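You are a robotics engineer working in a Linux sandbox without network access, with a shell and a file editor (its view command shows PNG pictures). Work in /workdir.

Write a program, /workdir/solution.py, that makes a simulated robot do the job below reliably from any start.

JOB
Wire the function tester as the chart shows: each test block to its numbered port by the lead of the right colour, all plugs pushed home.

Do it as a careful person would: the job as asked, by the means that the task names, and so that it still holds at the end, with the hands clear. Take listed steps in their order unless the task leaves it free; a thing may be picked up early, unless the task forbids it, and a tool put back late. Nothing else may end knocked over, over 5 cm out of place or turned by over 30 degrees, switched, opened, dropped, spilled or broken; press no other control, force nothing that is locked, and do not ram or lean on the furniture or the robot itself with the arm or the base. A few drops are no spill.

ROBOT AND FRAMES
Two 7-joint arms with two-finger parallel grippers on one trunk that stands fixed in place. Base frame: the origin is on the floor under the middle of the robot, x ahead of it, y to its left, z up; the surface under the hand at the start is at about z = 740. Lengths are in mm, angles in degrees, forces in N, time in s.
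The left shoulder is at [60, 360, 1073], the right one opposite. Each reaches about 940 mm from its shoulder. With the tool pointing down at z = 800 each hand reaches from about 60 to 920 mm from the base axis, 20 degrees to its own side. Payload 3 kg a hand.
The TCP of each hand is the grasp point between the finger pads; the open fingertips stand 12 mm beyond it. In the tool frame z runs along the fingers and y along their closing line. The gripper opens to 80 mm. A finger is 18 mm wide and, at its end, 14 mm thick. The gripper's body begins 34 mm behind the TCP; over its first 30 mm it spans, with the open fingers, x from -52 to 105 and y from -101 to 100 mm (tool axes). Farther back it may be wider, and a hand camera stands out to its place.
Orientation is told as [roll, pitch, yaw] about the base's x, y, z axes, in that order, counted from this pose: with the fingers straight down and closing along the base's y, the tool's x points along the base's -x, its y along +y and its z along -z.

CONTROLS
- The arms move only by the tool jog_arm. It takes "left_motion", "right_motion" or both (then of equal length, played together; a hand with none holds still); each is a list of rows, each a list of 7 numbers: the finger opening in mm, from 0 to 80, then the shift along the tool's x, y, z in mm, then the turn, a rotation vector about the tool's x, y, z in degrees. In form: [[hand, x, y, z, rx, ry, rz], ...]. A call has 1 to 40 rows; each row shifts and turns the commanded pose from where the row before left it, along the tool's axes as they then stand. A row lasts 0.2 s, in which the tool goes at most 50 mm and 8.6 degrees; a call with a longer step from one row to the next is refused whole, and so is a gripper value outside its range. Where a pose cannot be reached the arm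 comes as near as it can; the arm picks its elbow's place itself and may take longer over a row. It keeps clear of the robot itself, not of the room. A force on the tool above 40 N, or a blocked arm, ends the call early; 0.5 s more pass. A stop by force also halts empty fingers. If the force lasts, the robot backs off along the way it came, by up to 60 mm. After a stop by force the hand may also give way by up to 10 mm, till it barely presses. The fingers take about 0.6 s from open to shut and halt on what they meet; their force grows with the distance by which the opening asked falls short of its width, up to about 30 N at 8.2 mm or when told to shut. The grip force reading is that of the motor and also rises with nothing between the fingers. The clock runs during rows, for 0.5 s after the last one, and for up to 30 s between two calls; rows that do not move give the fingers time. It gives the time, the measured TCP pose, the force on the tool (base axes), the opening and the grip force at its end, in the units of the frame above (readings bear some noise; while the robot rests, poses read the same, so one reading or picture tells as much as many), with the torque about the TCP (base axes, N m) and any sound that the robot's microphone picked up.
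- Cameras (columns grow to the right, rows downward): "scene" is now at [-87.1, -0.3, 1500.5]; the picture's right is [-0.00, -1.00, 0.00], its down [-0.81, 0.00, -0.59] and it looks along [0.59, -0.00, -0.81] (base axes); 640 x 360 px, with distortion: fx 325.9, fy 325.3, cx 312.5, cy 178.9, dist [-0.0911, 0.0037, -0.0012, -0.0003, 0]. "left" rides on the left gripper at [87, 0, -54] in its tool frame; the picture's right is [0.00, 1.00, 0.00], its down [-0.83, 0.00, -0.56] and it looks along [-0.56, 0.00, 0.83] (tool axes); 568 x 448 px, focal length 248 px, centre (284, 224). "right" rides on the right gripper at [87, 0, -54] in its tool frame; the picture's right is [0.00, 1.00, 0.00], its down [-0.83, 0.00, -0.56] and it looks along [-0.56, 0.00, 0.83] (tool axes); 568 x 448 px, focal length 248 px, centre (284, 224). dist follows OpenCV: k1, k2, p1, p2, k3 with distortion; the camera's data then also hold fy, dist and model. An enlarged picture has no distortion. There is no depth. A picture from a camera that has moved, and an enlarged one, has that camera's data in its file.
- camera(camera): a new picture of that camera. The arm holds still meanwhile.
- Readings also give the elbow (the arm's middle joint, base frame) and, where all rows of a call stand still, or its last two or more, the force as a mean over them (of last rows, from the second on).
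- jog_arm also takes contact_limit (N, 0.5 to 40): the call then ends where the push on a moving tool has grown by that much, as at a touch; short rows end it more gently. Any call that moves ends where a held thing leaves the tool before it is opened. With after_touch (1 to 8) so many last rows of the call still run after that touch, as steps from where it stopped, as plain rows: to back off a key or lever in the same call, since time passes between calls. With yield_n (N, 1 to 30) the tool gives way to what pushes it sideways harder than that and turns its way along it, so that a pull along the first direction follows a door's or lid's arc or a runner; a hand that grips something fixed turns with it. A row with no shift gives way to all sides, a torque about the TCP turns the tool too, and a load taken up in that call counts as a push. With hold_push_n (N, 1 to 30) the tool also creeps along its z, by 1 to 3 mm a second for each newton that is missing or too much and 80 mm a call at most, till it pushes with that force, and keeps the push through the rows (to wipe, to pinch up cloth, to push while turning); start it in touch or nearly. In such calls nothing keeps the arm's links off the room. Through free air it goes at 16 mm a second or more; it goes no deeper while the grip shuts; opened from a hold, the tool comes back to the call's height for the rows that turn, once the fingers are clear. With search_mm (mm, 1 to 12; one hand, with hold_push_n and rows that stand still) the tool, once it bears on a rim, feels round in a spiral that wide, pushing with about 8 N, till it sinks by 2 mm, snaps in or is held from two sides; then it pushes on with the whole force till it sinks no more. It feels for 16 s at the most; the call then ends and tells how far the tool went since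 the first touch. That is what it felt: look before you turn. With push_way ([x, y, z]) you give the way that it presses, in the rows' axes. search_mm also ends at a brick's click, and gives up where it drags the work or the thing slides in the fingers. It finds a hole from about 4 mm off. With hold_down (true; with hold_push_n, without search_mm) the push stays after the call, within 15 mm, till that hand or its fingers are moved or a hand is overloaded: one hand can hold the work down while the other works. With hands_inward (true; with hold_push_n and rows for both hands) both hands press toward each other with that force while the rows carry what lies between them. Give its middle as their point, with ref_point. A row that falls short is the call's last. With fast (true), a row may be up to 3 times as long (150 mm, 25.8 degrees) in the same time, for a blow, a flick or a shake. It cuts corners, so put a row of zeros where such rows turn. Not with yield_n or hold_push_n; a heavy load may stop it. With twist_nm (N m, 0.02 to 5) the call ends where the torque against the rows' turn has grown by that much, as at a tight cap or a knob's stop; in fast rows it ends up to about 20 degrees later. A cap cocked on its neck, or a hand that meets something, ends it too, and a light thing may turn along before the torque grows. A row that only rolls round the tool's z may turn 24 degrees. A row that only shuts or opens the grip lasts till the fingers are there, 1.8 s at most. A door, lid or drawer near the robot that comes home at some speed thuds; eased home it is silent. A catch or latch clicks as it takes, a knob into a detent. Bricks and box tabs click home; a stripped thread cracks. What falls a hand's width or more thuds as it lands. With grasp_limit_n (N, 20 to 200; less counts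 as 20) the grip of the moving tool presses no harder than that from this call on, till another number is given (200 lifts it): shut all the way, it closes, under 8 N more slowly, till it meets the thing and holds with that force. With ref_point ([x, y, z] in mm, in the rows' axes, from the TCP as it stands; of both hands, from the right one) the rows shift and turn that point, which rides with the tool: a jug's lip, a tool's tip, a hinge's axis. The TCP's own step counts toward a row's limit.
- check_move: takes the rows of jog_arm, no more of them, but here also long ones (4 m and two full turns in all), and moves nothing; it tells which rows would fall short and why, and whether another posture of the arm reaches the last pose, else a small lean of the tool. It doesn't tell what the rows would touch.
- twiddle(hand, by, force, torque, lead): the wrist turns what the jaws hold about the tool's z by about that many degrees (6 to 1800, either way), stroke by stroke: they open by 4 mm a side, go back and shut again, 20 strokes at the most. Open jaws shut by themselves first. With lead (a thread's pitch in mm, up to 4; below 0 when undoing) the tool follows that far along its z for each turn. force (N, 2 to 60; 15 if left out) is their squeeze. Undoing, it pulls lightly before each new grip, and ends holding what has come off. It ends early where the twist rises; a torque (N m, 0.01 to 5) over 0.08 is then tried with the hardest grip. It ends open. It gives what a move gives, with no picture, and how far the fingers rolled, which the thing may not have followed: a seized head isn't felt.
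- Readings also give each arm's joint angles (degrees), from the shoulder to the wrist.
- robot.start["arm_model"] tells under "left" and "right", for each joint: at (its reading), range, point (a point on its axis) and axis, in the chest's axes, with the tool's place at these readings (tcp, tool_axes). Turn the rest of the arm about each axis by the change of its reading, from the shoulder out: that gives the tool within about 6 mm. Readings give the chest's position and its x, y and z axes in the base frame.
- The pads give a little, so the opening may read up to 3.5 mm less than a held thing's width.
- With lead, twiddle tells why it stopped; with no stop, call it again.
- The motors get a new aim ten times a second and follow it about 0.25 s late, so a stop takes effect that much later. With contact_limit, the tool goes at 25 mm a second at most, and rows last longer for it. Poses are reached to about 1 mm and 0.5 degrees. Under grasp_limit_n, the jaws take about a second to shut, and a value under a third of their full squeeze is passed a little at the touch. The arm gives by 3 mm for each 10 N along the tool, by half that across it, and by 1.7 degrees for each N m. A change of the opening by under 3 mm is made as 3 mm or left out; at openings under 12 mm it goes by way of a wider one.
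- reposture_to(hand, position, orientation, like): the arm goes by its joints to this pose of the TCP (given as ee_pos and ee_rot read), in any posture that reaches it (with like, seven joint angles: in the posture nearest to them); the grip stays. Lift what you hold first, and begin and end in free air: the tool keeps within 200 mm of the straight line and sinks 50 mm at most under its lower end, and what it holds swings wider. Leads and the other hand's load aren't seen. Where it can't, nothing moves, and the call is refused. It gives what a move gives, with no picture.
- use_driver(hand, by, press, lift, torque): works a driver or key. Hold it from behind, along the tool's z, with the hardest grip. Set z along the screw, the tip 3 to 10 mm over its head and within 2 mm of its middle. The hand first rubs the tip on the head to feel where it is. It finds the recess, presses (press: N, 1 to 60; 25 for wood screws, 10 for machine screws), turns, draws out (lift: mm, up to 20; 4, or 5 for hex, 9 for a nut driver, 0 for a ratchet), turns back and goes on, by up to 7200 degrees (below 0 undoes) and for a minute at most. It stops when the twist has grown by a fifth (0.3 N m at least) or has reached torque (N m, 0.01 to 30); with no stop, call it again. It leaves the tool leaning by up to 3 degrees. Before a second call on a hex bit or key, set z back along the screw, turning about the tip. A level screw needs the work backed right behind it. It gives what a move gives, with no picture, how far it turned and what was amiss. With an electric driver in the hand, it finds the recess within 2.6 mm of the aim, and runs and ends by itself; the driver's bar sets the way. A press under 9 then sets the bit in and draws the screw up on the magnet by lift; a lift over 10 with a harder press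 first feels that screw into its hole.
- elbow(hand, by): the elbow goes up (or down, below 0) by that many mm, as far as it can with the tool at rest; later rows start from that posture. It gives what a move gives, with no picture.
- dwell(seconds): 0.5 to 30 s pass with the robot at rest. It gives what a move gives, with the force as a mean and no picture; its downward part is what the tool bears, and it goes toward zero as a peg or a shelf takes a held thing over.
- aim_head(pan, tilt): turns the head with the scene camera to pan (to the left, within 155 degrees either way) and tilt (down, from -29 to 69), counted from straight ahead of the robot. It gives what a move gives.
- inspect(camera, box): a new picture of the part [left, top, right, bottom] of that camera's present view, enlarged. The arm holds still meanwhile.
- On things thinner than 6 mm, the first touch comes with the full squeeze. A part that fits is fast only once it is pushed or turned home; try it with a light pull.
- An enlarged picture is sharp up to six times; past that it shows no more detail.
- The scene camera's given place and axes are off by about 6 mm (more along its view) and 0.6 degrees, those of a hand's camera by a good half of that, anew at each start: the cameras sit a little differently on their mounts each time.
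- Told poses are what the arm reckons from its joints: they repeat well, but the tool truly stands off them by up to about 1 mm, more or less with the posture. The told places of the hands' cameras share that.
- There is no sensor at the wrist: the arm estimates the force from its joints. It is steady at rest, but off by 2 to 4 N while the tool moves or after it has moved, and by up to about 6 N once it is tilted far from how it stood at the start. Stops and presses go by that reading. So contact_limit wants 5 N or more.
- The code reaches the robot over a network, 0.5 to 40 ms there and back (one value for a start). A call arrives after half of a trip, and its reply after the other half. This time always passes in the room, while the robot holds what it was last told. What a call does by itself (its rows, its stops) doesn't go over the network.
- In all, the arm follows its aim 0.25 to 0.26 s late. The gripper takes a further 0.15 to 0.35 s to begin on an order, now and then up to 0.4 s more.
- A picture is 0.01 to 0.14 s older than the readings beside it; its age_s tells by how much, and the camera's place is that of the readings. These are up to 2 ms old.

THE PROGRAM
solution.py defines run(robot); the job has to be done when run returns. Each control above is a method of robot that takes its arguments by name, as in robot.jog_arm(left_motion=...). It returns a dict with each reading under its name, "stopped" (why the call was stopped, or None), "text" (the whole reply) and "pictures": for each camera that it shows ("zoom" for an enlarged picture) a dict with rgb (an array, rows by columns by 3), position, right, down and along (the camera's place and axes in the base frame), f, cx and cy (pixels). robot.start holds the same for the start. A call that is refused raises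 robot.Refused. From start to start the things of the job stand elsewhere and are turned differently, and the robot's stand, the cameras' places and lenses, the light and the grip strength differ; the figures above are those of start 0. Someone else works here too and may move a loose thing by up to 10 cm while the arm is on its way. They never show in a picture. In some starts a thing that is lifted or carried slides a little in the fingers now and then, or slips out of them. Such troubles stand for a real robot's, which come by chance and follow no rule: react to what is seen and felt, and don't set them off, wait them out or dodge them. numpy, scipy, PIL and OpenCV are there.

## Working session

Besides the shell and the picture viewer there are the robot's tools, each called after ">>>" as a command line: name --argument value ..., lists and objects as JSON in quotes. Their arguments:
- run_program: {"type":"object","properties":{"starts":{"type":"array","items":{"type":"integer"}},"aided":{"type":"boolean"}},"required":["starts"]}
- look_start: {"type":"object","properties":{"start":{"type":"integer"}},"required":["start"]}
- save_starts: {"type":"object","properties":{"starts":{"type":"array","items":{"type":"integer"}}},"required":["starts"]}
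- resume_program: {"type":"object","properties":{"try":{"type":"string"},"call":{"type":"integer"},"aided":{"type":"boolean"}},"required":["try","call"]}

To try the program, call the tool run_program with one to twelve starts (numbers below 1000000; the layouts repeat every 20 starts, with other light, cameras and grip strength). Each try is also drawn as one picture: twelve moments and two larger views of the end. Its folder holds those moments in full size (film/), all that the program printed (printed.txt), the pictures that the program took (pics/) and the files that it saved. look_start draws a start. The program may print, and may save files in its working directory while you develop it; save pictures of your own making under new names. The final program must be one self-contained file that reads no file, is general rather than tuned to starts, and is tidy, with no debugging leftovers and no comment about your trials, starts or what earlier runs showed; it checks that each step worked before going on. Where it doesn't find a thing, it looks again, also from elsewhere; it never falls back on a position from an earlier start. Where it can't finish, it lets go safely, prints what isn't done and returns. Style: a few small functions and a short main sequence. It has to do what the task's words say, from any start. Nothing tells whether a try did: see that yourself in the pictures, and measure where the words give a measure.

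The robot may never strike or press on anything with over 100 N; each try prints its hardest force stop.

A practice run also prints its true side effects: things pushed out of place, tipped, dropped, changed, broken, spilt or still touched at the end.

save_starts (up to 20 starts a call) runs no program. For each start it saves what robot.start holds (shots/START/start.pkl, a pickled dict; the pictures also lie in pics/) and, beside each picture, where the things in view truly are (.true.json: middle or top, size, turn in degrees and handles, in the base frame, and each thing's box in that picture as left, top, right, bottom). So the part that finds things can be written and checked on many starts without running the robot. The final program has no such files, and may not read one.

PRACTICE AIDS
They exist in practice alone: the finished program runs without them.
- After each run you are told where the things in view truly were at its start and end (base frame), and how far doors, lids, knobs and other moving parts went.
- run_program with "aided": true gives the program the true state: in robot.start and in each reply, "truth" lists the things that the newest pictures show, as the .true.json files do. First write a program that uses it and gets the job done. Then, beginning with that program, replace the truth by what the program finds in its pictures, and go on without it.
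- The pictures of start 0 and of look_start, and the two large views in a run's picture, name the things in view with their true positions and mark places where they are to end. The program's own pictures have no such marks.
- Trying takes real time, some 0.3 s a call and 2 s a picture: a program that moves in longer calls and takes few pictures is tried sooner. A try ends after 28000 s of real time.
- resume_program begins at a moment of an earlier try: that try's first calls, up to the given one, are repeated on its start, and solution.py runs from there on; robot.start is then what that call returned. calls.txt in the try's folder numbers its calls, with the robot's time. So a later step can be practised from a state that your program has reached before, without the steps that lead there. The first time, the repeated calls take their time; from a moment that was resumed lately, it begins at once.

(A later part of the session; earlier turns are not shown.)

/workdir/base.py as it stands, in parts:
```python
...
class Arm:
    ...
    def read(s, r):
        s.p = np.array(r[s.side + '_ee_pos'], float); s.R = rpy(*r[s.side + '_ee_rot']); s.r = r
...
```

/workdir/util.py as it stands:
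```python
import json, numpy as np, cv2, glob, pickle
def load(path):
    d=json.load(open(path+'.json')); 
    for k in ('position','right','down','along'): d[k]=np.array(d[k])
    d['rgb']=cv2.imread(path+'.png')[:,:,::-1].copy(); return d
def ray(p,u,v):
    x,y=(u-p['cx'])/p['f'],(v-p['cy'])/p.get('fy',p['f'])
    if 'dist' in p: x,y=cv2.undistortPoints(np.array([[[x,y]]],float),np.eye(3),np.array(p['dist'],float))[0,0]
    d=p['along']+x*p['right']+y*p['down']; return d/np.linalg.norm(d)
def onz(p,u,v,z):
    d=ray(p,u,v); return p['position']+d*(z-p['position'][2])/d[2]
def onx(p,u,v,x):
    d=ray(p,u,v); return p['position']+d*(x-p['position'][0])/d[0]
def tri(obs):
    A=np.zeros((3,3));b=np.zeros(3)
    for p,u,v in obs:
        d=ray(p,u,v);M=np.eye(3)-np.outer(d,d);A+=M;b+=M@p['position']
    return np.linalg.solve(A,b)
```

View /workdir/tmp/a.png

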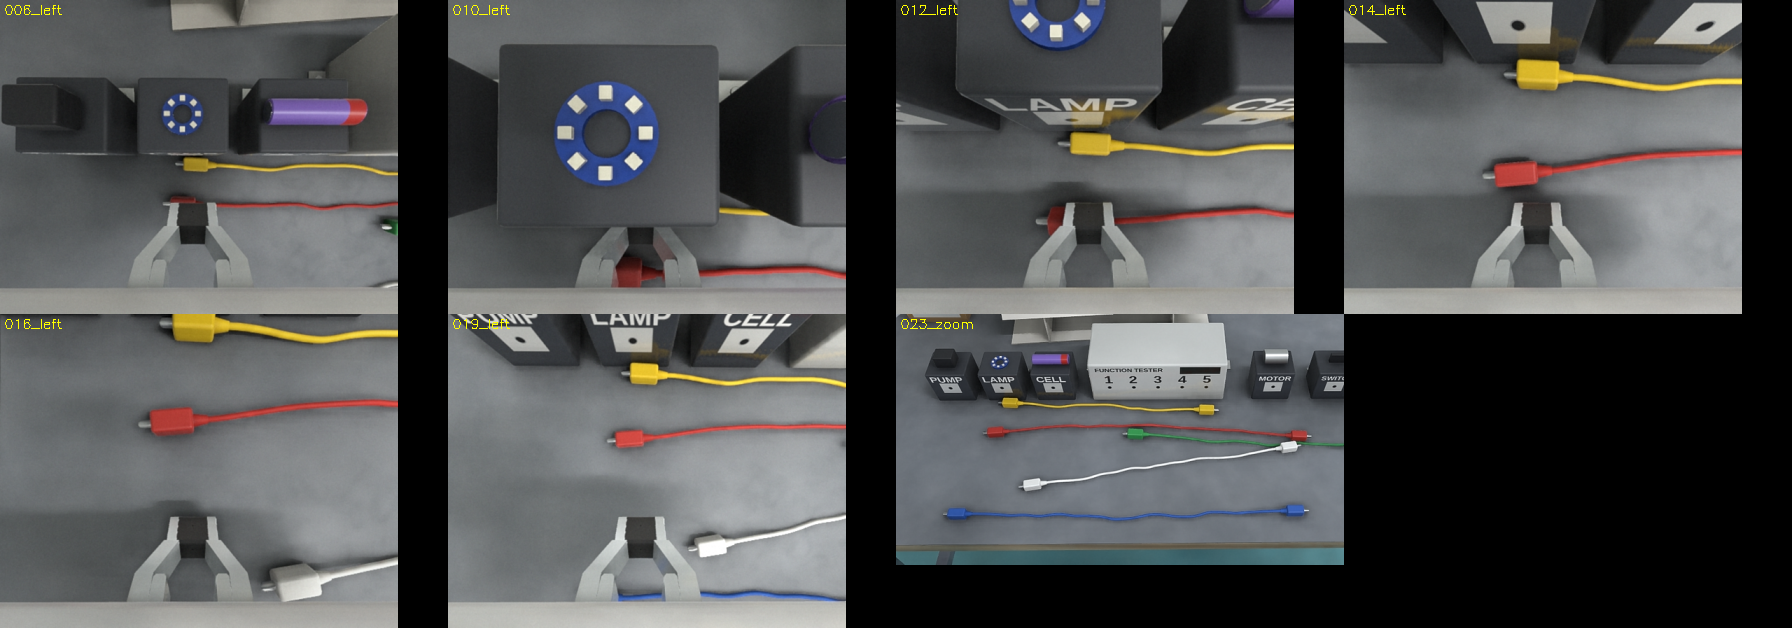

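```bash
cd /workdir && mkdir -p src && cat > src/10_head.py <<'EOF'
"""Wire the function tester as its chart shows.

The head camera reads the chart and the labels, the hand cameras measure the sockets. Then, looking
anew before every step, the robot lays out plugs that it cannot grip where they lie, and carries the
others to their sockets, pushes them home and tries each with a light pull.

Lengths are in mm, angles in degrees, all in the base frame. A heading is a direction seen from above.
"""
from dataclasses import dataclass

import cv2
import numpy as np
from scipy import ndimage
from scipy.optimize import least_squares, linear_sum_assignment
from scipy.spatial.transform import Rotation

UP = np.array([0.0, 0.0, 1.0])
TABLE = 740.0
SOCKET_HEIGHT, FIXTURE_HEIGHT = 40.0, 102.0
BODY, THICK, PIN, BOOT, CORD = 27.0, 15.0, 10.0, 11.0, 5.0
HUES = {'red': 0, 'yellow': 48, 'green': 135, 'blue': 218}
COLOURS = [*HUES, 'white']
SIDES = {'left': 1, 'right': -1}


class Failed(Exception):
    """A step did not work."""


def unit(heading):
    return np.array([np.cos(np.radians(heading)), np.sin(np.radians(heading)), 0.0])


def heading_of(way):
    return float(np.degrees(np.arctan2(way[1], way[0])))


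def wrap(angle):
    return (angle + 180.0) % 360.0 - 180.0


def at_height(point, height):
    return np.array([point[0], point[1], TABLE + height])


def apart(a, b):
    """Distance seen from above."""
    return np.linalg.norm((np.asarray(a) - b)[..., :2], axis=-1)


EOF
cat > src/20_pictures.py <<'EOF'
# ---------------------------------------------------------------- pictures

class Picture:
    """A picture with its camera's pose, put right by the error of the camera's mount."""

    def __init__(self, data, error):
        axes = np.column_stack([data['right'], data['down'], data['along']])
        self.data, self.rgb = data, data['rgb']
        self.position = data['position'] + axes @ error[:3]
        self.axes = axes @ Rotation.from_rotvec(error[3:], degrees=True).as_matrix()

    def project(self, points):
        seen = (np.asarray(points) - self.position) @ self.axes
        x, y = np.moveaxis(seen[..., :2] / np.maximum(seen[..., 2:], 1.0), -1, 0)
        if 'dist' in self.data:
            r2 = np.minimum(x * x + y * y, 2.0)
            k = 1 + self.data['dist'][0] * r2 + self.data['dist'][1] * r2 * r2
            x, y = k * x, k * y
        f = self.data['f']
        return np.stack([self.data['cx'] + f * x, self.data['cy'] + self.data.get('fy', f) * y], -1)

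    def sample(self, points):
        """The colours at a grid of points, and which of the points are in view."""
        pixels = (self.project(points) - 0.5).astype(np.float32)
        inside = ((pixels >= 0) & (pixels <= np.array(self.rgb.shape[1::-1]) - 1)).all(-1)
        return cv2.remap(self.rgb, pixels, None, cv2.INTER_LINEAR).astype(np.float32), inside


class Sheet:
    """A rectangle in space, as a grid with one point every `step` mm."""

    def __init__(self, middle, right, down, size, step):
        self.axes, self.step = np.array([right, down]), step
        self.origin = middle - np.array(size) / 2 @ self.axes
        self.points = self.place(np.stack(np.meshgrid(*[np.arange(int(s / step)) for s in size]), -1))

    def place(self, pixels):
        return self.origin + np.asarray(pixels) * self.step @ self.axes

    def pixel(self, points):
        return (np.asarray(points) - self.origin) @ self.axes.T / self.step


def plan_sheet(middle, size, step):
    """A level sheet, as the robot sees it from above."""
    return Sheet(middle, [0, -1.0, 0], [-1.0, 0, 0], size, step)


class Camera:
    def __init__(self, robot, name):
        self.robot, self.name, self.error = robot, name, np.zeros(6)
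        self.whole = None

    def look(self):
        self.whole = Picture(self.robot.camera(camera=self.name)['pictures'][self.name], self.error)
        return self.whole

    def zoom(self, points):
        """An enlarged picture of those points; the camera has not moved since look()."""
        pixels = self.whole.project(np.reshape(points, (-1, 3)))
        full = np.array(self.whole.rgb.shape[1::-1])
        low, high = pixels.min(0) - 4, pixels.max(0) + 4
        size = full * np.clip(((high - low) / full).max(), 1 / 6, 1)
        corner = np.clip((low + high - size) / 2, 0, full - size)
        box = [int(v) for v in (*corner, *(corner + size))]
        return Picture(self.robot.inspect(camera=self.name, box=box)['pictures']['zoom'], self.error)

    def scan(self, sheet, tiles):
        """The sheet's colours, put together from so many enlarged pictures side by side."""
        parts = np.array_split(sheet.points, tiles, axis=1)
        return np.hstack([self.zoom(part[::4, ::4]).sample(part)[0] for part in parts])


def colour_labels(rgb, grey):
    """For each pixel the index of its lead colour, or -1; `grey` is the colour of the ground."""
    hue, saturation, value = cv2.split(cv2.cvtColor((rgb / grey).astype(np.float32), cv2.COLOR_RGB2HSV))
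    labels = np.full(hue.shape, -1)
    for index, middle in enumerate(HUES.values()):
        labels[(abs(wrap(hue - middle)) < 22) & (saturation > 0.4) & (value > 0.35)] = index
    return labels


def dark_dots(rgb, step):
    """Pixels and contrasts of the socket-sized dark dots that lie on light ground."""
    grey = cv2.GaussianBlur(rgb.mean(-1), (0, 0), 0.8 / step)
    ring = np.zeros((2 * round(6.5 / step) + 1,) * 2, np.uint8)
    cv2.circle(ring, (len(ring) // 2,) * 2, len(ring) // 2, 1)
    ground = cv2.erode(grey, ring)
    contrast = (ground - grey) / (ground + 10)
    peaks = (contrast > 0.3) & (contrast == ndimage.maximum_filter(contrast, len(ring)))
    half, dots = len(ring) // 2, []
    for v, u in np.argwhere(peaks[half:-half, half:-half]) + half:
        patch = grey[v - half:v + half + 1, u - half:u + half + 1]
        dark = np.clip(ground[v, u] - 0.3 * (ground[v, u] - grey[v, u]) - patch, 0, None)
        dv, du = ndimage.center_of_mass(dark * ndimage.binary_fill_holes(ring))
        dots.append([u - half + du, v - half + dv, contrast[v, u]])
    return np.reshape(dots, (-1, 3))


EOF
cat > src/30_reading.py <<'EOF'
# ---------------------------------------------------------------- the fixture and the chart

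class Wall:
    """The plane of the front faces of the tester and the blocks, with the sockets from left to right."""

    def __init__(self, sockets):
        self.sockets, self.middle = sockets, sockets.mean(0)
        slope = np.polyfit(sockets[:, 1], sockets[:, 0], 1)[0]
        self.heading = -float(np.degrees(np.arctan(slope)))
        self.inward, self.right = unit(self.heading), unit(self.heading - 90)

    def gap(self, points):
        """How far the points lie in front of the wall."""
        return (self.middle - points) @ self.inward

    def sheet(self, middle, size, step):
        return Sheet(middle, self.right, -UP, size, step)


def find_wall(head):
    """The wall, from the straight row of ten socket holes."""
    sheet = plan_sheet(at_height([600, 30], SOCKET_HEIGHT), (1140, 360), 1.0)
    dots = dark_dots(head.scan(sheet, 3), sheet.step)
    rows = []
    for slope in np.arange(-0.25, 0.25, 0.003):
        level = dots[:, 1] - slope * dots[:, 0]
        rows += [dots[abs(level - own) < 3] for own in level]
    row = max(rows, key=lambda dots: dots[:, 2].sum(), default=dots)
    if len(row) < 2 * len(COLOURS):
        raise Failed('the row of sockets is not in sight')
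    row = row[np.argsort(-row[:, 2])[:2 * len(COLOURS)]]
    return Wall(sheet.place(row[np.argsort(row[:, 0]), :2]))


def glyphs(ink):
    """The writing in a patch (ink high, ground low), cropped and scaled so that it can be compared."""
    ink = cv2.resize(ink, None, fx=3, fy=3, interpolation=cv2.INTER_CUBIC)
    ink = ink - np.percentile(ink, 30)
    parts, count = ndimage.label(ink > 0.45 * np.percentile(ink, 98))
    areas = np.bincount(parts.ravel())
    edge = np.unique(np.r_[parts[0], parts[-1]])
    kept = [i for i in range(1, count + 1) if i not in edge]
    kept = [i for i in kept if areas[i] > 0.08 * areas[kept].max()]
    if not kept:
        raise Failed('a label cannot be read')
    x, y, w, h = cv2.boundingRect(np.isin(parts, kept).astype(np.uint8))
    crop = cv2.resize(ink[y:y + h, x:x + w], (64, 24), interpolation=cv2.INTER_AREA)
    crop = cv2.GaussianBlur(crop, (0, 0), 1.0).ravel()
    return (crop - crop.mean()) / np.linalg.norm(crop - crop.mean())


def read_labels(head, wall):
    """The writing over each socket: {socket: name} of the blocks and {socket: digit} of the ports."""
    sheet = wall.sheet(wall.middle + 12 * UP, (apart(wall.sockets[0], wall.sockets[-1]) + 160, 70), 0.5)
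    grey = head.scan(sheet, 3).mean(-1)
    names, digits = {}, {}
    for socket, (u, v) in enumerate(np.round(sheet.pixel(wall.sockets)).astype(int)):
        plate, beside = (grey[v, [u - d, u + d]].mean() for d in (22, 52))
        if beside < 0.6 * plate:
            names[socket] = glyphs(grey[v - 76:v - 35, u - 72:u + 72])
        else:
            digits[socket] = glyphs(-grey[v - 72:v - 10, u - 30:u + 30])
    return names, digits


def chart_tags(grey):
    """The corners of the chart's dark name tags, from the top row down."""
    dark = ndimage.binary_fill_holes(grey < 0.5 * cv2.dilate(grey, np.ones((41, 41))))
    dark = cv2.morphologyEx(dark.astype(np.uint8), cv2.MORPH_OPEN, np.ones((21, 21), np.uint8))
    tags = []
    for outline in cv2.findContours(dark, cv2.RETR_EXTERNAL, cv2.CHAIN_APPROX_NONE)[0]:
        points = outline[:, 0].astype(np.float32)
        corners = points[[np.argmax(points @ way) for way in ([-1, -1], [1, -1], [1, 1], [-1, 1])]]
        width, height = apart(corners[1], corners[0]), apart(corners[3], corners[0])
        if 2 < width / height < 3.6 and width < 200 and cv2.contourArea(outline) > 0.9 * width * height:
            tags.append(corners)
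    columns = [[tag for tag in tags if abs(tag[0, 0] - own[0, 0]) < 50] for own in tags]
    return sorted(max(columns, key=len, default=[]), key=lambda tag: tag[0, 1])


def read_chart(head, wall):
    """The chart's rows as (block name, lead colour, port digit)."""
    back = 0.45 * wall.inward + np.sqrt(1 - 0.45 ** 2) * UP
    sheet = Sheet(wall.middle + 240 * wall.inward + 120 * UP, wall.right, -back, (840, 420), 0.8)
    rgb = head.scan(sheet, 2)
    tags = chart_tags(rgb.mean(-1))
    if len(tags) != len(COLOURS):
        raise Failed('the chart is not in sight')
    box = np.float32([[0, 0], [110, 0], [110, 40], [0, 40]])
    slope = np.mean([(tag[1] + tag[2] - tag[0] - tag[3]) / 2 for tag in tags], 0)
    rows = []
    for tag in tags:
        down = (tag[2] + tag[3] - tag[0] - tag[1]) / 2
        even = tag.mean(0) + (box / box[2] - 0.5) @ np.float32([slope, down])
        warp = cv2.getAffineTransform(even[:3].astype(np.float32), box[:3] + np.float32([0, 10]))
        rows.append(read_row(cv2.warpAffine(rgb, warp, (520, 60), borderMode=cv2.BORDER_REPLICATE)))
    return rows


def read_row(rgb):
    """One straightened row of the chart; its tag fills columns 0 to 110 and rows 10 to 50."""
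    grey = rgb.mean(-1)
    paper = np.percentile(rgb[:, 120:380].reshape(-1, 3), 70, axis=0)
    line = np.bincount(colour_labels(rgb[22:38, 120:200], paper).ravel() + 1, minlength=len(COLOURS))[1:]
    colour = COLOURS[line.argmax()] if line.max() > 200 else 'white'
    ink = rgb.max(-1) < 0.55 * paper.max()
    ink[:, :330] = False
    marks = [(x + w // 2, y + h // 2) for x, y, w, h, _ in cv2.connectedComponentsWithStats(ink.astype(np.uint8))[2][1:]
             if 18 < h < 40 and w < 30 and abs(y + h / 2 - 30) < 14]
    if not marks:
        raise Failed('a port number on the chart cannot be read')
    u, v = min(marks)
    return glyphs(grey[12:48, 3:107]), colour, glyphs(-grey[max(v - 19, 0):v + 20, u - 16:u + 17])


def match(written, labels):
    """For each piece of writing, the socket whose label looks the same."""
    likeness = np.array(written) @ np.array(list(labels.values())).T
    rows, columns = linear_sum_assignment(likeness, maximize=True)
    if len(rows) < len(written) or likeness[rows, columns].min() < 0.5:
        raise Failed('the chart does not agree with the labels')
    return [list(labels)[column] for column in columns]


def read_wiring(head, wall):
    """For each lead colour its two sockets, the left one first."""
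    names, colours, digits = zip(*read_chart(head, wall))
    blocks, ports = read_labels(head, wall)
    if sorted(colours) != sorted(COLOURS) or len(blocks) != len(ports):
        raise Failed('the chart does not agree with the bench')
    return {colour: sorted(ends) for colour, *ends in zip(colours, match(names, blocks), match(digits, ports))}


EOF
cat > fake.py <<'EOF'
import glob, numpy as np, cv2, types
from util import load
def module(parts=None):
    src=''.join(open(f).read() for f in sorted(glob.glob('/workdir/src/*.py')) if parts is None or f.split('/')[-1][:2] in parts)
    open('/workdir/tmp/mod.py','w').write(src)
    import importlib.util, sys
    spec=importlib.util.spec_from_file_location('mod','/workdir/tmp/mod.py'); m=importlib.util.module_from_spec(spec); sys.modules['mod']=m; spec.loader.exec_module(m); return m
class Fake:
    def __init__(s,n):
        s.full=load(f'/workdir/surv/{n}/005_scene'); s.tiles=[load(f[:-4]) for f in sorted(glob.glob(f'/workdir/surv/{n}/*zoom.png'))]
    def camera(s,camera): return {'pictures':{'scene':s.full}}
    def inspect(s,camera,box):
        F=s.full; c=np.array([[[box[0],box[1]],[box[2],box[3]],[box[0],box[3]],[box[2],box[1]]]],float)
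        K=np.array([[F['f'],0,F['cx']],[0,F['fy'],F['cy']],[0,0,1]]); n=cv2.undistortPoints(c,K,np.array(F['dist'],float))[:,0]
        lo,hi=n.min(0),n.max(0); f=min(640/(hi[0]-lo[0]),360/(hi[1]-lo[1])); d={k:F[k] for k in('position','right','down','along')}; d.update(f=f,cx=-lo[0]*f,cy=-lo[1]*f)
        u,v=np.meshgrid(np.arange(640)+.5,np.arange(360)+.5); x,y=(u-d['cx'])/f,(v-d['cy'])/f
        out=np.zeros((360,640,3),np.uint8)
        for t in s.tiles:
            mu,mv=(x*t['f']+t['cx']-.5).astype('f'),(y*t['f']+t['cy']-.5).astype('f'); h,w=t['rgb'].shape[:2]
            ok=(mu>0)&(mu<w-1)&(mv>0)&(mv<h-1); out[ok]=cv2.remap(t['rgb'],mu,mv,cv2.INTER_CUBIC)[ok]
        d['rgb']=out; return {'pictures':{'zoom':d}}
EOF
cat > t_read.py <<'EOF'
from fake import *
m=module(); np.set_printoptions(precision=2,suppress=True,linewidth=200)
om=m.match
def match(w,l):
    L=np.array(w)@np.array(list(l.values())).T; s=np.sort(L,1); print(' best %.2f margin %.2f'%(s[:,-1].min(),(s[:,-1]-s[:,-2]).min()),end=''); return om(w,l)
m.match=match
for s in range(20):
    h=m.Camera(Fake(s),'scene'); h.look()
    try:
        w=m.find_wall(h); print(s,'x %.0f hd %.1f'%(w.middle[0],w.heading),np.round(w.sockets[[0,1,2,3,7,8,9],1]).astype(int),'%.1f'%abs(w.gap(w.sockets)).max(),end='')
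        r=m.read_wiring(h,w); print(' OK' if r=={'red':[0,4],'blue':[1,6],'yellow':[2,3],'green':[5,8],'white':[7,9]} else r)
    except m.Failed as e: print(s,'FAILED',e)
EOF
python3 t_read.py
```

```text
0 x 526 hd 0.2 [ 414  318  222  117  -64 -190 -305] 0.10 FAILED a label cannot be read
1 x 515 hd 0.0 [ 415  319  225  120  -59 -183 -297] 0.11 FAILED a label cannot be read
2 x 534 hd -0.2 [ 354  258  163   58 -123 -248 -364] 0.12 FAILED a label cannot be read
3 x 505 hd 0.3 [ 400  307  213  109  -70 -194 -308] 0.13 FAILED a label cannot be read
4 x 568 hd 0.4 [ 347  254  161   58 -120 -244 -358] 0.14 FAILED the chart is not in sight
5 x 667 hd 0.4 [ 403  309  215  112  -66 -190 -304] 0.15 FAILED the chart is not in sight
6 x 618 hd -0.2 [ 395  301  207  102  -76 -200 -314] 0.16 FAILED a label cannot be read
7 x 607 hd -0.5 [ 311  216  121   16 -162 -286 -399] 0.17 FAILED a label cannot be read
8 x 564 hd -0.6 [ 298  204  111    7 -171 -294 -407] 0.18 FAILED a label cannot be read
9 x 527 hd 0.0 [ 465  369  272  166  -16 -142 -258] 0.09 FAILED a label cannot be read
10 x 569 hd -0.6 [ 408  312  217  112  -68 -193 -307] 0.110 FAILED a label cannot be read
11 x 526 hd -0.4 [ 508  413  317  212   33  -92 -206] 0.111 FAILED a label cannot be read
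12 x 571 hd 0.6 [ 387  293  200   95  -84 -210 -326] 0.012 FAILED a label cannot be read
13 x 582 hd -0.1 [ 400  305  210  105  -76 -201 -317] 0.113 FAILED a label cannot be read
14 x 612 hd -0.0 [ 452  358  264  159  -19 -143 -257] 0.114 FAILED a label cannot be read
15 x 511 hd 0.8 [ 464  369  275  171   -8 -132 -247] 0.115 FAILED a label cannot be read
16 x 581 hd 0.1 [ 357  261  165   59 -123 -250 -367] 0.116 FAILED a label cannot be read
17 x 672 hd 1.3 [ 407  313  218  113  -69 -196 -313] 0.117 FAILED a label cannot be read
18 x 559 hd 0.2 [ 366  271  176   71 -108 -232 -346] 0.018 FAILED a label cannot be read
19 x 573 hd -0.4 [ 397  303  208  104  -75 -199 -313] 0.119 FAILED a label cannot be read
```

```bash
cd /workdir && cat > t_v.py <<'EOF'
from fake import *
m=module(); ims=[]
for s in (0,4):
    h=m.Camera(Fake(s),'scene'); h.look(); wall=m.find_wall(h); UP=m.UP
    back = 0.45 * wall.inward + np.sqrt(1 - 0.45 ** 2) * UP
    sheet = m.Sheet(wall.middle + 240 * wall.inward + 120 * UP, wall.right, -back, (840, 420), 0.8)
    rgb=h.scan(sheet,2); tags=m.chart_tags(rgb.mean(-1))
    for t in tags: cv2.polylines(rgb,[t.astype(int)],True,(255,0,255))
    ims.append(rgb[:,150:850])
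    sh = wall.sheet(wall.middle + 12 * UP, (700*0.5*2.4, 70), 0.5); w=h.scan(sh,3)
a=np.hstack(ims); a=np.vstack([a,w[:,:a.shape[1]]])
cv2.imwrite('tmp/a.png',a[:,:,::-1])
EOF
python3 t_v.py
```

```text
[ WARN:0@1.004] global loadsave.cpp:1063 imwrite_ Unsupported depth image for selected encoder is fallbacked to CV_8U.
```

View /workdir/tmp/a.png

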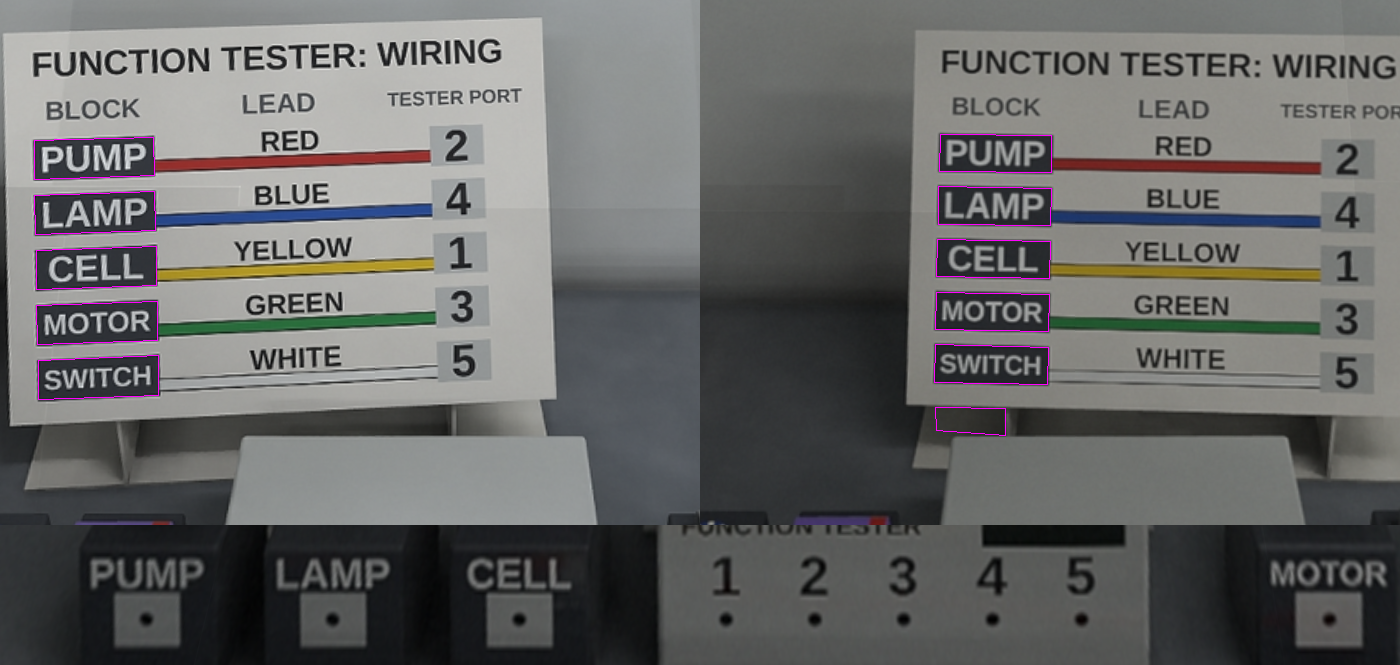

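```bash
cd /workdir && python3 - <<'EOF'
p='src/30_reading.py'; s=open(p).read()
a=s.index("    parts, count = ndimage.label(ink > 0.45"); b=s.index("    crop = cv2.resize(ink[y:y + h")
s=s[:a]+'''    parts, count = ndimage.label(ink > 0.5 * np.percentile(ink, 98))
    if count == 0:
        raise Failed('a label cannot be read')
    areas = np.bincount(parts.ravel())[1:]
    x, y, w, h = cv2.boundingRect(np.isin(parts, 1 + np.flatnonzero(areas > 0.1 * areas.max())).astype(np.uint8))
'''+s[b:]
s=s.replace("grey[v - 76:v - 35, u - 72:u + 72]","grey[v - 70:v - 30, u - 70:u + 70]").replace("grey[v - 72:v - 10, u - 30:u + 30]","grey[v - 69:v - 14, u - 30:u + 30]")
s=s.replace('''    dark = ndimage.binary_fill_holes(grey < 0.5 * cv2.dilate(grey, np.ones((41, 41))))
    dark = cv2.morphologyEx(dark.astype(np.uint8), cv2.MORPH_OPEN, np.ones((21, 21), np.uint8))
''','''    light = grey > 0.5 * cv2.dilate(grey, np.ones((41, 41)))
    dark = cv2.morphologyEx(np.uint8(~light), cv2.MORPH_CLOSE, np.ones((3, 3)))
    dark = cv2.morphologyEx(np.uint8(ndimage.binary_fill_holes(dark)), cv2.MORPH_OPEN, np.ones((21, 21)))
''')
s=s.replace('''        if 2 < width / height < 3.6 and width < 200 and cv2.contourArea(outline) > 0.9 * width * height:
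''','''        x, y, w, h = cv2.boundingRect(outline)
        written = light[y + h // 3:y + h - h // 3, x + 8:x + w - 8].mean() > 0.12
        if written and 2 * height < width < min(3.6 * height, 200) and cv2.contourArea(outline) > 0.9 * width * height:
''')
open(p,'w').write(s)
EOF
sed -i "s/print(s,'x %.0f hd %.1f'%(w.middle\[0\],w.heading),np.round.*/print(s,end='')/" t_read.py; python3 t_read.py
```

```text
0 best 0.92 margin 0.57 best 0.98 margin 0.38 OK
11 FAILED the chart does not agree with the bench
22 FAILED the chart does not agree with the bench
33 FAILED the chart does not agree with the bench
44 FAILED the chart does not agree with the bench
55 FAILED the chart does not agree with the bench
6 best 0.87 margin 0.56 best 0.95 margin 0.35 OK
77 FAILED the chart does not agree with the bench
8 best 0.81 margin 0.56 best 0.92 margin 0.34 OK
9 best 0.89 margin 0.60 best 0.91 margin 0.37 OK
10 best 0.91 margin 0.59 best 0.95 margin 0.35 OK
11 best 0.92 margin 0.59 best 0.93 margin 0.35 OK
1212 FAILED the chart does not agree with the bench
1313 FAILED the chart does not agree with the bench
14 best 0.97 margin 0.56 best 0.97 margin 0.35 OK
1515 FAILED the chart does not agree with the bench
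16 best 0.95 margin 0.62 best 0.97 margin 0.41 OK
1717 FAILED the chart does not agree with the bench
18 best 0.93 margin 0.59 best 0.97 margin 0.39 OK
19 best 0.92 margin 0.58 best 0.97 margin 0.37 OK/workdir/tmp/mod.py:223: RuntimeWarning: Mean of empty slice.
  written = light[y + h // 3:y + h - h // 3, x + 8:x + w - 8].mean() > 0.12
numpy/_core/_methods.py:144: RuntimeWarning: invalid value encountered in scalar divide
  ret = ret.dtype.type(ret / rcount)
```

```bash
cd /workdir && python3 - <<'EOF'
p='src/30_reading.py'; s=open(p).read()
s=s.replace("colour_labels(rgb[22:38, 120:200], paper)","colour_labels(rgb[15:52, 120:180], paper)").replace("line.max() > 200","line.max() > 150")
s=s.replace("x + 8:x + w - 8]","x + w // 8:x + w - w // 8]")
open(p,'w').write(s)
EOF
python3 t_read.py 2>&1 | tr '\n' ';'; cat > t_v.py <<'EOF'
from fake import *
m=module()
for s in (1,2,15):
    h=m.Camera(Fake(s),'scene'); h.look(); wall=m.find_wall(h)
    print([r[1] for r in m.read_chart(h,wall)],[list(x) for x in m.read_labels(h,wall)])
EOF
python3 t_v.py
```

```text
0 best 0.92 margin 0.57 best 0.98 margin 0.38 OK;1 best 0.93 margin 0.54 best 0.96 margin 0.38 OK;2 best 0.97 margin 0.58 best 0.98 margin 0.37 OK;3 best 0.94 margin 0.59 best 0.97 margin 0.38 OK;4 best 0.95 margin 0.60 best 0.96 margin 0.33 OK;5 best 0.96 margin 0.59 best 0.96 margin 0.39 OK;6 best 0.87 margin 0.56 best 0.95 margin 0.35 OK;7 best 0.95 margin 0.62 best 0.95 margin 0.36 OK;8 best 0.81 margin 0.56 best 0.92 margin 0.34 OK;9 best 0.89 margin 0.60 best 0.91 margin 0.37 OK;10 best 0.91 margin 0.59 best 0.95 margin 0.35 OK;11 best 0.92 margin 0.59 best 0.93 margin 0.35 OK;12 best 0.96 margin 0.60 best 0.96 margin 0.36 OK;13 best 0.92 margin 0.52 best 0.96 margin 0.33 OK;14 best 0.97 margin 0.56 best 0.97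 margin 0.35 OK;15 best 0.95 margin 0.61 best 0.96 margin 0.37 OK;16 best 0.95 margin 0.62 best 0.97 margin 0.41 OK;17 best 0.96 margin 0.59 best 0.97 margin 0.38 OK;18 best 0.93 margin 0.59 best 0.97 margin 0.39 OK;19 best 0.92 margin 0.58 best 0.97 margin 0.37 OK;['red', 'blue', 'yellow', 'green', 'white'] [[0, 1, 2, 8, 9], [3, 4, 5, 6, 7]]
['red', 'blue', 'yellow', 'green', 'white'] [[0, 1, 2, 8, 9], [3, 4, 5, 6, 7]]
['red', 'blue', 'yellow', 'green', 'white'] [[0, 1, 2, 8, 9], [3, 4, 5, 6, 7]]
```

```bash
cd /workdir && cat > src/40_hand.py <<'EOF'
# ---------------------------------------------------------------- the hands

@dataclass
class Pose:
    """A place of the TCP. The hand's camera side faces `heading` and is raised by `lean`."""
    point: np.ndarray
    heading: float
    lean: float

    @property
    def axes(self):
        ahead, c, s = unit(self.heading), np.cos(np.radians(self.lean)), np.sin(np.radians(self.lean))
        return np.column_stack([c * ahead + s * UP, unit(self.heading - 90), s * ahead - c * UP])

    def shifted(self, by):
        return Pose(self.point + by, self.heading, self.lean)

    def at_height(self, height):
        return Pose(at_height(self.point, height), self.heading, self.lean)

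    def toward(self, other, share):
        return Pose(*(a + share * (b - a) for a, b in zip(vars(self).values(), vars(other).values())))


class Hand:
    LENS = np.array([87.0, 0.0, -54.0])

    def __init__(self, robot, side):
        self.robot, self.side, self.sign = robot, side, SIDES[side]
        self.camera = Camera(robot, side)
        self.shoulder = np.array([60.0, 360.0 * self.sign, 1073.0])
        self.home = Pose(np.array([380.0, 540.0 * self.sign, 1060.0]), 180.0 * self.sign, 0.0)
        self.pose, self.opening, self.rest_posture = self.home, 80.0, None
        self.read(robot.start)

    def read(self, reply):
        self.reply = reply
        self.width, self.force = reply[f'{self.side}_width'], np.array(reply[f'{self.side}_wrist_force'])
        self.joints = np.array(reply[f'{self.side}_joint angles'])
        turn = Rotation.from_euler('xyz', reply[f'{self.side}_ee_rot'], degrees=True)
        self.axes = turn.as_matrix() @ np.diag([-1.0, 1.0, -1.0])
        heading = self.pose.heading + wrap(heading_of(self.axes[:, 0]) - self.pose.heading)
        self.pose = Pose(np.array(reply[f'{self.side}_ee_pos']), heading, np.degrees(np.arcsin(self.axes[2, 0])))
        return reply

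    def route(self, poses, step, turn):
        """The rows that lead through the poses, each with the pose that it ends in."""
        last, point, axes = self.pose, self.pose.point, self.axes
        for goal in poses:
            swing = np.hypot(goal.heading - last.heading, goal.lean - last.lean)
            tip = np.degrees(Rotation.from_matrix(axes.T @ last.axes).magnitude())
            count = int(max(np.linalg.norm(goal.point - last.point) / step, (swing + tip) / turn)) + 1
            for i in range(1, count + 1):
                pose = last.toward(goal, i / count)
                lag = Rotation.from_matrix(last.axes.T @ self.axes).as_rotvec() * (last is self.pose)
                aim = pose.axes @ Rotation.from_rotvec(lag * (1 - i / count)).as_matrix()
                twist = Rotation.from_matrix(axes.T @ aim).as_rotvec(degrees=True)
                yield [self.opening, *map(float, axes.T @ (pose.point - point)), *map(float, twist)], pose
                point, axes = pose.point, aim
            last = goal

    def jog(self, rows, **options):
        return self.read(self.robot.jog_arm(**{f'{self.side}_motion': rows}, **options))

    def move(self, *poses, step=40.0, **options):
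        """Go through the poses; tells whether the hand got to the last one."""
        route = list(self.route(poses, step, 8.0))
        for first in range(0, len(route), 18):
            rows, ends = zip(*route[first:first + 18])
            self.pose = ends[len(ends) // 2]
            if self.jog(list(rows), **options)['stopped']:
                return False
        return np.linalg.norm(self.pose.point - poses[-1].point) < 5 and abs(self.pose.heading - poses[-1].heading) < 4

    def go(self, *poses, **options):
        if not self.move(*poses, **options):
            raise Failed(f'the {self.side} hand did not get where it was sent')

    def settle(self, pose):
        """Take out what is left of the way to a pose close by."""
        for _ in range(2):
            if np.linalg.norm(self.pose.point - pose.point) > 0.7:
                self.move(pose)

    def still(self, rows):
        return [[self.opening] + [0.0] * 6] * rows

    def grip(self, opening):
        self.opening = float(opening)
        self.jog(self.still(3))

    def viewpoint(self, lens, heading, lean):
        """The pose that puts the camera at `lens`."""
        pose = Pose(lens, heading, lean)
        return pose.shifted(-pose.axes @ self.LENS)

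    def park(self):
        """Up and out to the side, into the posture from which every errand starts."""
        if self.pose.point[2] < TABLE + 140:
            self.move(self.pose.at_height(150))
        arrived = self.move(self.home)
        if self.rest_posture is None:
            self.rest_posture = self.joints
        elif not arrived or abs(self.joints - self.rest_posture).max() > 25:
            self.pose = self.home
            self.read(self.robot.reposture_to(hand=self.side, position=self.home.point.tolist(),
                                              orientation=[0, 0, 0], like=self.rest_posture.tolist()))


EOF
cat > src/50_calibrate.py <<'EOF'
# ---------------------------------------------------------------- calibration

def socket_pictures(hand, wall, blocks, ports):
    """Pictures of the sockets on the hand's side: straight on first, then with the hand turned."""
    tester = wall.sockets[ports].mean(0)
    outer = wall.sockets[[s for s in blocks if (wall.sockets[s, 1] - tester[1]) * hand.sign > 0] or ports].mean(0)
    views = [(outer, 120, 0, 190, 180, 0), ((outer + tester) / 2, 120, 0, 190, 180, 0), (tester, 120, 0, 190, 180, 0),
             (tester, 170, 0, 140, 180, -20), (tester, 110, 110, 190, 90, 0), (tester, 60, 0, 200, 0, 20)]
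    pictures = []
    for aim, gap, aside, height, heading, lean in views:
        lens = at_height(aim - gap * wall.inward - aside * hand.sign * wall.right, height)
        if hand.move(hand.viewpoint(lens, heading * hand.sign, lean)):
            pictures.append((hand.camera, hand.camera.look().data))
    hand.park()
    return pictures


def sightings(camera, data, wall, tolerance):
    """Where the picture shows the sockets, as (camera, picture data, socket, pixel)."""
    picture = Picture(data, camera.error)
    found = []
    for socket, place in enumerate(wall.sockets):
        sheet = wall.sheet(place, (2 * tolerance + 20,) * 2, 0.4)
        rgb, inside = picture.sample(sheet.points)
        dots = dark_dots(rgb, sheet.step) if inside.mean() > 0.9 else []
        if len(dots) == 1:
            found.append((camera, data, socket, picture.project(sheet.place(dots[0, :2]))))
    return found


def adjust(wall, cameras, seen):
    """Fit the sockets' places and the errors of the cameras' mounts to the sightings."""
    spread = np.array([[6.0] * 3 + [0.6] * 3 if camera.name == 'scene' else [3.0] * 3 + [0.35] * 3 for camera in cameras])

    def misfit(x):
        errors, sockets = x[:spread.size].reshape(-1, 6), x[spread.size:].reshape(-1, 3)
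        misses = [(errors / spread).ravel(), (sockets - wall.sockets).ravel() / 20]
        for camera, data, socket, pixel in seen:
            picture = Picture(data, errors[cameras.index(camera)])
            scale = np.linalg.norm(sockets[socket] - picture.position) / data['f']
            misses.append((picture.project(sockets[socket]) - pixel) * scale / 0.5)
        return np.concatenate(misses)

    x = least_squares(misfit, np.r_[np.zeros(spread.size), wall.sockets.ravel()], loss='soft_l1', f_scale=2).x
    for camera, error in zip(cameras, x[:spread.size].reshape(-1, 6)):
        camera.error = error
    return Wall(x[spread.size:].reshape(-1, 3))


def calibrate(head, hands, wall, blocks, ports):
    """The wall as all three cameras see it together; their mounts are put right on the way."""
    cameras = [head] + [hand.camera for hand in hands]
    from_head = [(head, head.whole.data, socket, head.whole.project(place)) for socket, place in enumerate(wall.sockets)]
    pictures = [socket_pictures(hand, wall, blocks, ports) for hand in hands]
    for count, tolerance in ((3, 18), (None, 9)):
        seen = [s for own in pictures for view in own[:count] for s in sightings(*view, wall, tolerance)]
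        wall = adjust(wall, cameras, from_head + seen)
    if len({socket for _, _, socket, _ in seen}) < len(wall.sockets):
        raise Failed('the hands did not see every socket')
    return wall


EOF
cat > mk.sh <<'EOF'
#!/bin/bash
# mk.sh [main file]: build solution.py from the parts
cd /workdir; cat src/[1-8]*.py ${1:-src/90_main.py} > solution.py; python3 -c "import ast;ast.parse(open('solution.py').read())"
EOF
chmod +x mk.sh; cat > x_cal.py <<'EOF'
def run(robot):
    import pickle
    np.set_printoptions(precision=2, suppress=True, linewidth=200)
    log = open('log.txt', 'w')
    hands = [Hand(robot, s) for s in SIDES]
    for h in hands: h.park()
    robot.aim_head(pan=0, tilt=47)
    head = Camera(robot, 'scene'); head.look()
    wall = find_wall(head)
    wiring = read_wiring(head, wall)
    blocks, ports = [0, 1, 2, 8, 9], [3, 4, 5, 6, 7]
    oa = adjust
    def adj(wall, cameras, seen):
        w = oa(wall, cameras, seen)
        res = [np.linalg.norm(Picture(d, c.error).project(w.sockets[s]) - p) for c, d, s, p in seen]
        print(len(seen), np.array(res), [c.error for c in cameras], w.sockets, file=log)
        return w
    globals()['adjust'] = adj
    wall = calibrate(head, hands, wall, blocks, ports)
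    print(wiring, wall.heading, wall.sockets[1], wall.sockets[:, 2].round(1), wall.gap(wall.sockets).round(1), [h.camera.error for h in hands], head.error)
    head.look()
    sheet = plan_sheet(at_height(wall.middle - 150 * wall.inward, 7.5), (1320, 400), 1.0)
    rgb = head.scan(sheet, 4)
    pickle.dump(dict(rgb=rgb.astype(np.uint8), sockets=wall.sockets, eye=head.whole.position, truth=robot.start.get('truth')), open('plan.pkl', 'wb'))
EOF
./mk.sh x_cal.py
```

```text
(no output)
```

>>> run_program --starts '[0,3,10,15]' --aided true

```text
start 0: the program ran to its end; ended at 49 s after 48 calls; force stops 0; side effects: none; picture: runs/011_start0/film.png
truly, at the start (base frame, mm): red lead middle [459.0, 39.0, 743.0]; red plug middle [466.0, 315.0, 747.0], turned -91.0 degrees; red plug middle [447.0, -236.0, 747.0], turned -99.0 degrees; blue lead middle [281.0, 70.0, 743.0]; blue plug middle [282.0, 346.0, 747.0], turned -89.0 degrees; blue plug middle [284.0, -206.0, 747.0], turned -84.0 degrees; yellow lead middle [505.0, 115.0, 743.0]; yellow plug middle [512.0, 301.0, 747.0], turned -103.0 degrees; yellow plug middle [494.0, -70.0, 747.0], turned -81.0 degrees; green lead middle [424.0, -154.0, 743.0]; green plug middle [439.0, 61.0, 747.0], turned 80.0 degrees; green plug middle [411.0, -370.0, 747.0], turned -134.0 degrees; white lead middle [375.0, 10.0, 743.0]; white plug middle [336.0, 232.0, 747.0], turned 103.0 degrees; white plug middle [409.0, -213.0, 747.0], turned 96.0 degrees; wiring chart middle [782.0, 126.0, 906.0], turned -86.0 degrees
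truly, at the end (base frame, mm): red lead middle [459.0, 39.0, 743.0]; red plug middle [466.0, 315.0, 747.0], turned -91.0 degrees; red plug middle [447.0, -236.0, 747.0], turned -99.0 degrees; blue lead middle [281.0, 70.0, 743.0]; blue plug middle [282.0, 346.0, 747.0], turned -89.0 degrees; blue plug middle [284.0, -206.0, 747.0], turned -84.0 degrees; yellow lead middle [505.0, 115.0, 743.0]; yellow plug middle [512.0, 301.0, 747.0], turned -103.0 degrees; yellow plug middle [494.0, -70.0, 747.0], turned -81.0 degrees; green lead middle [424.0, -154.0, 743.0]; green plug middle [439.0, 61.0, 747.0], turned 80.0 degrees; green plug middle [411.0, -370.0, 747.0], turned -134.0 degrees; white lead middle [375.0, 10.0, 743.0]; white plug middle [336.0, 232.0, 747.0], turned 103.0 degrees; white plug middle [409.0, -213.0, 747.0], turned 96.0 degrees
{'red': [0, 4], 'blue': [1, 6], 'yellow': [2, 3], 'green': [5, 8], 'white': [7, 9]} 0.04084650650071199 [521.24 309.84 778.24] [778.2 778.2 778.9 779.2 778.9 778.8 778.8 778.9 779.  778. ] [-0.5 -0.3  0.2  0.6  0.3  0.1 -0.   0.1  0.2 -0.7] [array([ 2.56,  0.85, -4.18,  0.01,  0.42, -0.05]), array([ 0.12, -1.59,  4.91,  0.12,  0.19, -0.09])] [ 0.73  1.4   3.2  -0.2   0.34  0.1 ]

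start 3: the program ran to its end; ended at 47 s after 47 calls; force stops 0; side effects: none; picture: runs/011_start3/film.png
truly, at the start (base frame, mm): red lead middle [498.0, -49.0, 743.0]; red plug middle [494.0, 226.0, 747.0], turned -89.0 degrees; red plug middle [496.0, -325.0, 747.0], turned -97.0 degrees; blue lead middle [363.0, 55.0, 743.0]; blue plug middle [321.0, 327.0, 747.0], turned -80.0 degrees; blue plug middle [410.0, -217.0, 747.0], turned -75.0 degrees; yellow lead middle [445.0, -33.0, 743.0]; yellow plug middle [441.0, 153.0, 747.0], turned -99.0 degrees; yellow plug middle [446.0, -219.0, 747.0], turned -77.0 degrees; green lead middle [336.0, -98.0, 744.0]; green plug middle [326.0, 117.0, 747.0], turned -106.0 degrees; green plug middle [358.0, -313.0, 747.0], turned -85.0 degrees; white lead middle [325.0, 0.0, 743.0]; white plug middle [350.0, 224.0, 747.0], turned -93.0 degrees; white plug middle [306.0, -223.0, 747.0], turned -88.0 degrees; wiring chart middle [770.0, 103.0, 906.0], turned -93.0 degrees
truly, at the end (base frame, mm): red lead middle [498.0, -49.0, 743.0]; red plug middle [494.0, 226.0, 747.0], turned -89.0 degrees; red plug middle [496.0, -325.0, 747.0], turned -97.0 degrees; blue lead middle [363.0, 55.0, 743.0]; blue plug middle [321.0, 327.0, 747.0], turned -80.0 degrees; blue plug middle [410.0, -217.0, 747.0], turned -75.0 degrees; yellow lead middle [445.0, -33.0, 743.0]; yellow plug middle [441.0, 153.0, 747.0], turned -99.0 degrees; yellow plug middle [446.0, -219.0, 747.0], turned -77.0 degrees; green lead middle [336.0, -98.0, 744.0]; green plug middle [326.0, 117.0, 747.0], turned -106.0 degrees; green plug middle [358.0, -313.0, 747.0], turned -85.0 degrees; white lead middle [325.0, 0.0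, 743.0]; white plug middle [350.0, 224.0, 747.0], turned -93.0 degrees; white plug middle [306.0, -223.0, 747.0], turned -88.0 degrees
{'red': [0, 4], 'blue': [1, 6], 'yellow': [2, 3], 'green': [5, 8], 'white': [7, 9]} -0.14734365930570206 [523.29 308.22 777.89] [786.  777.9 778.3 778.2 778.6 778.7 817.9 778.4 778.7 778.7] [ 2.7 -4.3 -4.  -4.3 -4.1 -4.  30.6 -4.2 -4.2 -4.1] [array([-1.57, -0.01, -7.27,  0.1 ,  0.18, -0.23]), array([-0.04, -4.19, -2.74,  0.11, -0.04,  0.13])] [-3.97  2.94  4.58  0.87  0.32  0.29]

start 10: the program ran to its end; ended at 48 s after 47 calls; force stops 0; side effects: none; picture: runs/011_start10/film.png
truly, at the start (base frame, mm): red lead middle [453.0, 107.0, 743.0]; red plug middle [452.0, 383.0, 747.0], turned -90.0 degrees; red plug middle [449.0, -168.0, 747.0], turned -97.0 degrees; blue lead middle [343.0, 153.0, 743.0]; blue plug middle [376.0, 427.0, 747.0], turned -95.0 degrees; blue plug middle [314.0, -121.0, 747.0], turned -90.0 degrees; yellow lead middle [507.0, 117.0, 743.0]; yellow plug middle [481.0, 301.0, 747.0], turned -93.0 degrees; yellow plug middle [530.0, -67.0, 747.0], turned -70.0 degrees; green lead middle [358.0, 1.0, 743.0]; green plug middle [367.0, 216.0, 747.0], turned -92.0 degrees; green plug middle [353.0, -215.0, 747.0], turned -96.0 degrees; white lead middle [408.0, -115.0, 743.0]; white plug middle [436.0, 109.0, 747.0], turned -98.0 degrees; white plug middle [375.0, -339.0, 747.0], turned -91.0 degrees; wiring chart middle [832.0, -25.0, 906.0], turned -84.0 degrees
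truly, at the end (base frame, mm): red lead middle [453.0, 107.0, 743.0]; red plug middle [452.0, 383.0, 747.0], turned -90.0 degrees; red plug middle [449.0, -168.0, 747.0], turned -97.0 degrees; blue lead middle [343.0, 153.0, 743.0]; blue plug middle [376.0, 427.0, 747.0], turned -95.0 degrees; blue plug middle [314.0, -121.0, 747.0], turned -90.0 degrees; yellow lead middle [507.0, 117.0, 743.0]; yellow plug middle [481.0, 301.0, 747.0], turned -93.0 degrees; yellow plug middle [530.0, -67.0, 747.0], turned -70.0 degrees; green lead middle [358.0, 1.0, 743.0]; green plug middle [367.0, 216.0, 747.0], turned -92.0 degrees; green plug middle [353.0, -215.0, 747.0], turned -96.0 degrees; white lead middle [408.0, -115.0, 743.0]; white plug middle [436.0, 109.0, 747.0], turned -98.0 degrees; white plug middle [375.0, -339.0, 747.0], turned -91.0 degrees
{'red': [0, 4], 'blue': [1, 6], 'yellow': [2, 3], 'green': [5, 8], 'white': [7, 9]} -0.031171513063738117 [570.68 309.27 778.77] [771.5 778.8 779.  779.2 779.2 779.3 779.4 779.9 779.2 778.3] [-4.2  1.4  1.4  1.3  0.9  0.8  0.7  0.7 -0.7 -2.3] [array([-0.62,  2.68, -1.32, -0.16,  0.25, -0.25]), array([-1.7 , -0.48, -4.52, -0.38,  0.25, -0.58])] [ 4.01 -0.25  3.51  0.08 -0.13 -0.69]

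start 15: the program ran to its end; ended at 51 s after 47 calls; force stops 0; side effects: none; picture: runs/011_start15/film.png
truly, at the start (base frame, mm): red lead middle [453.0, 68.0, 743.0]; red plug middle [480.0, 342.0, 747.0], turned -95.0 degrees; red plug middle [421.0, -206.0, 747.0], turned -103.0 degrees; blue lead middle [285.0, 36.0, 743.0]; blue plug middle [294.0, 312.0, 747.0], turned 89.0 degrees; blue plug middle [286.0, -240.0, 747.0], turned 88.0 degrees; yellow lead middle [474.0, 84.0, 743.0]; yellow plug middle [492.0, 268.0, 747.0], turned -106.0 degrees; yellow plug middle [453.0, -101.0, 747.0], turned -84.0 degrees; green lead middle [308.0, 26.0, 743.0]; green plug middle [304.0, 242.0, 747.0], turned 159.0 degrees; green plug middle [318.0, -189.0, 747.0], turned -75.0 degrees; white lead middle [332.0, 112.0, 744.0]; white plug middle [356.0, 337.0, 747.0], turned -103.0 degrees; white plug middle [302.0, -111.0, 748.0], turned -98.0 degrees; wiring chart middle [801.0, 113.0, 906.0], turned -94.0 degrees
truly, at the end (base frame, mm): red lead middle [453.0, 68.0, 743.0]; red plug middle [480.0, 342.0, 747.0], turned -95.0 degrees; red plug middle [421.0, -206.0, 747.0], turned -103.0 degrees; blue lead middle [285.0, 36.0, 743.0]; blue plug middle [294.0, 312.0, 747.0], turned 89.0 degrees; blue plug middle [286.0, -240.0, 747.0], turned 88.0 degrees; yellow lead middle [474.0, 84.0, 743.0]; yellow plug middle [492.0, 268.0, 747.0], turned -106.0 degrees; yellow plug middle [453.0, -101.0, 747.0], turned -84.0 degrees; green lead middle [308.0, 26.0, 743.0]; green plug middle [304.0, 242.0, 747.0], turned 159.0 degrees; green plug middle [318.0, -189.0, 747.0], turned -75.0 degrees; white lead middle [332.0, 112.0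, 744.0]; white plug middle [356.0, 337.0, 747.0], turned -103.0 degrees; white plug middle [302.0, -111.0, 748.0], turned -98.0 degrees
{'red': [0, 4], 'blue': [1, 6], 'yellow': [2, 3], 'green': [5, 8], 'white': [7, 9]} 0.11210371705631128 [521.85 358.48 779.69] [777.1 779.7 779.6 779.1 779.4 780.8 779.5 779.2 778.5 775.4] [-2.   0.3  0.3 -0.1  0.5  2.   0.5  0.4  0.3 -2.2] [array([ 2.18,  0.57,  3.4 ,  0.07, -0.25,  0.35]), array([ 4.81,  0.32,  1.22,  0.16, -1.17,  0.28])] [ 4.65 -1.83 -0.52  0.31  0.59  0.58]
```

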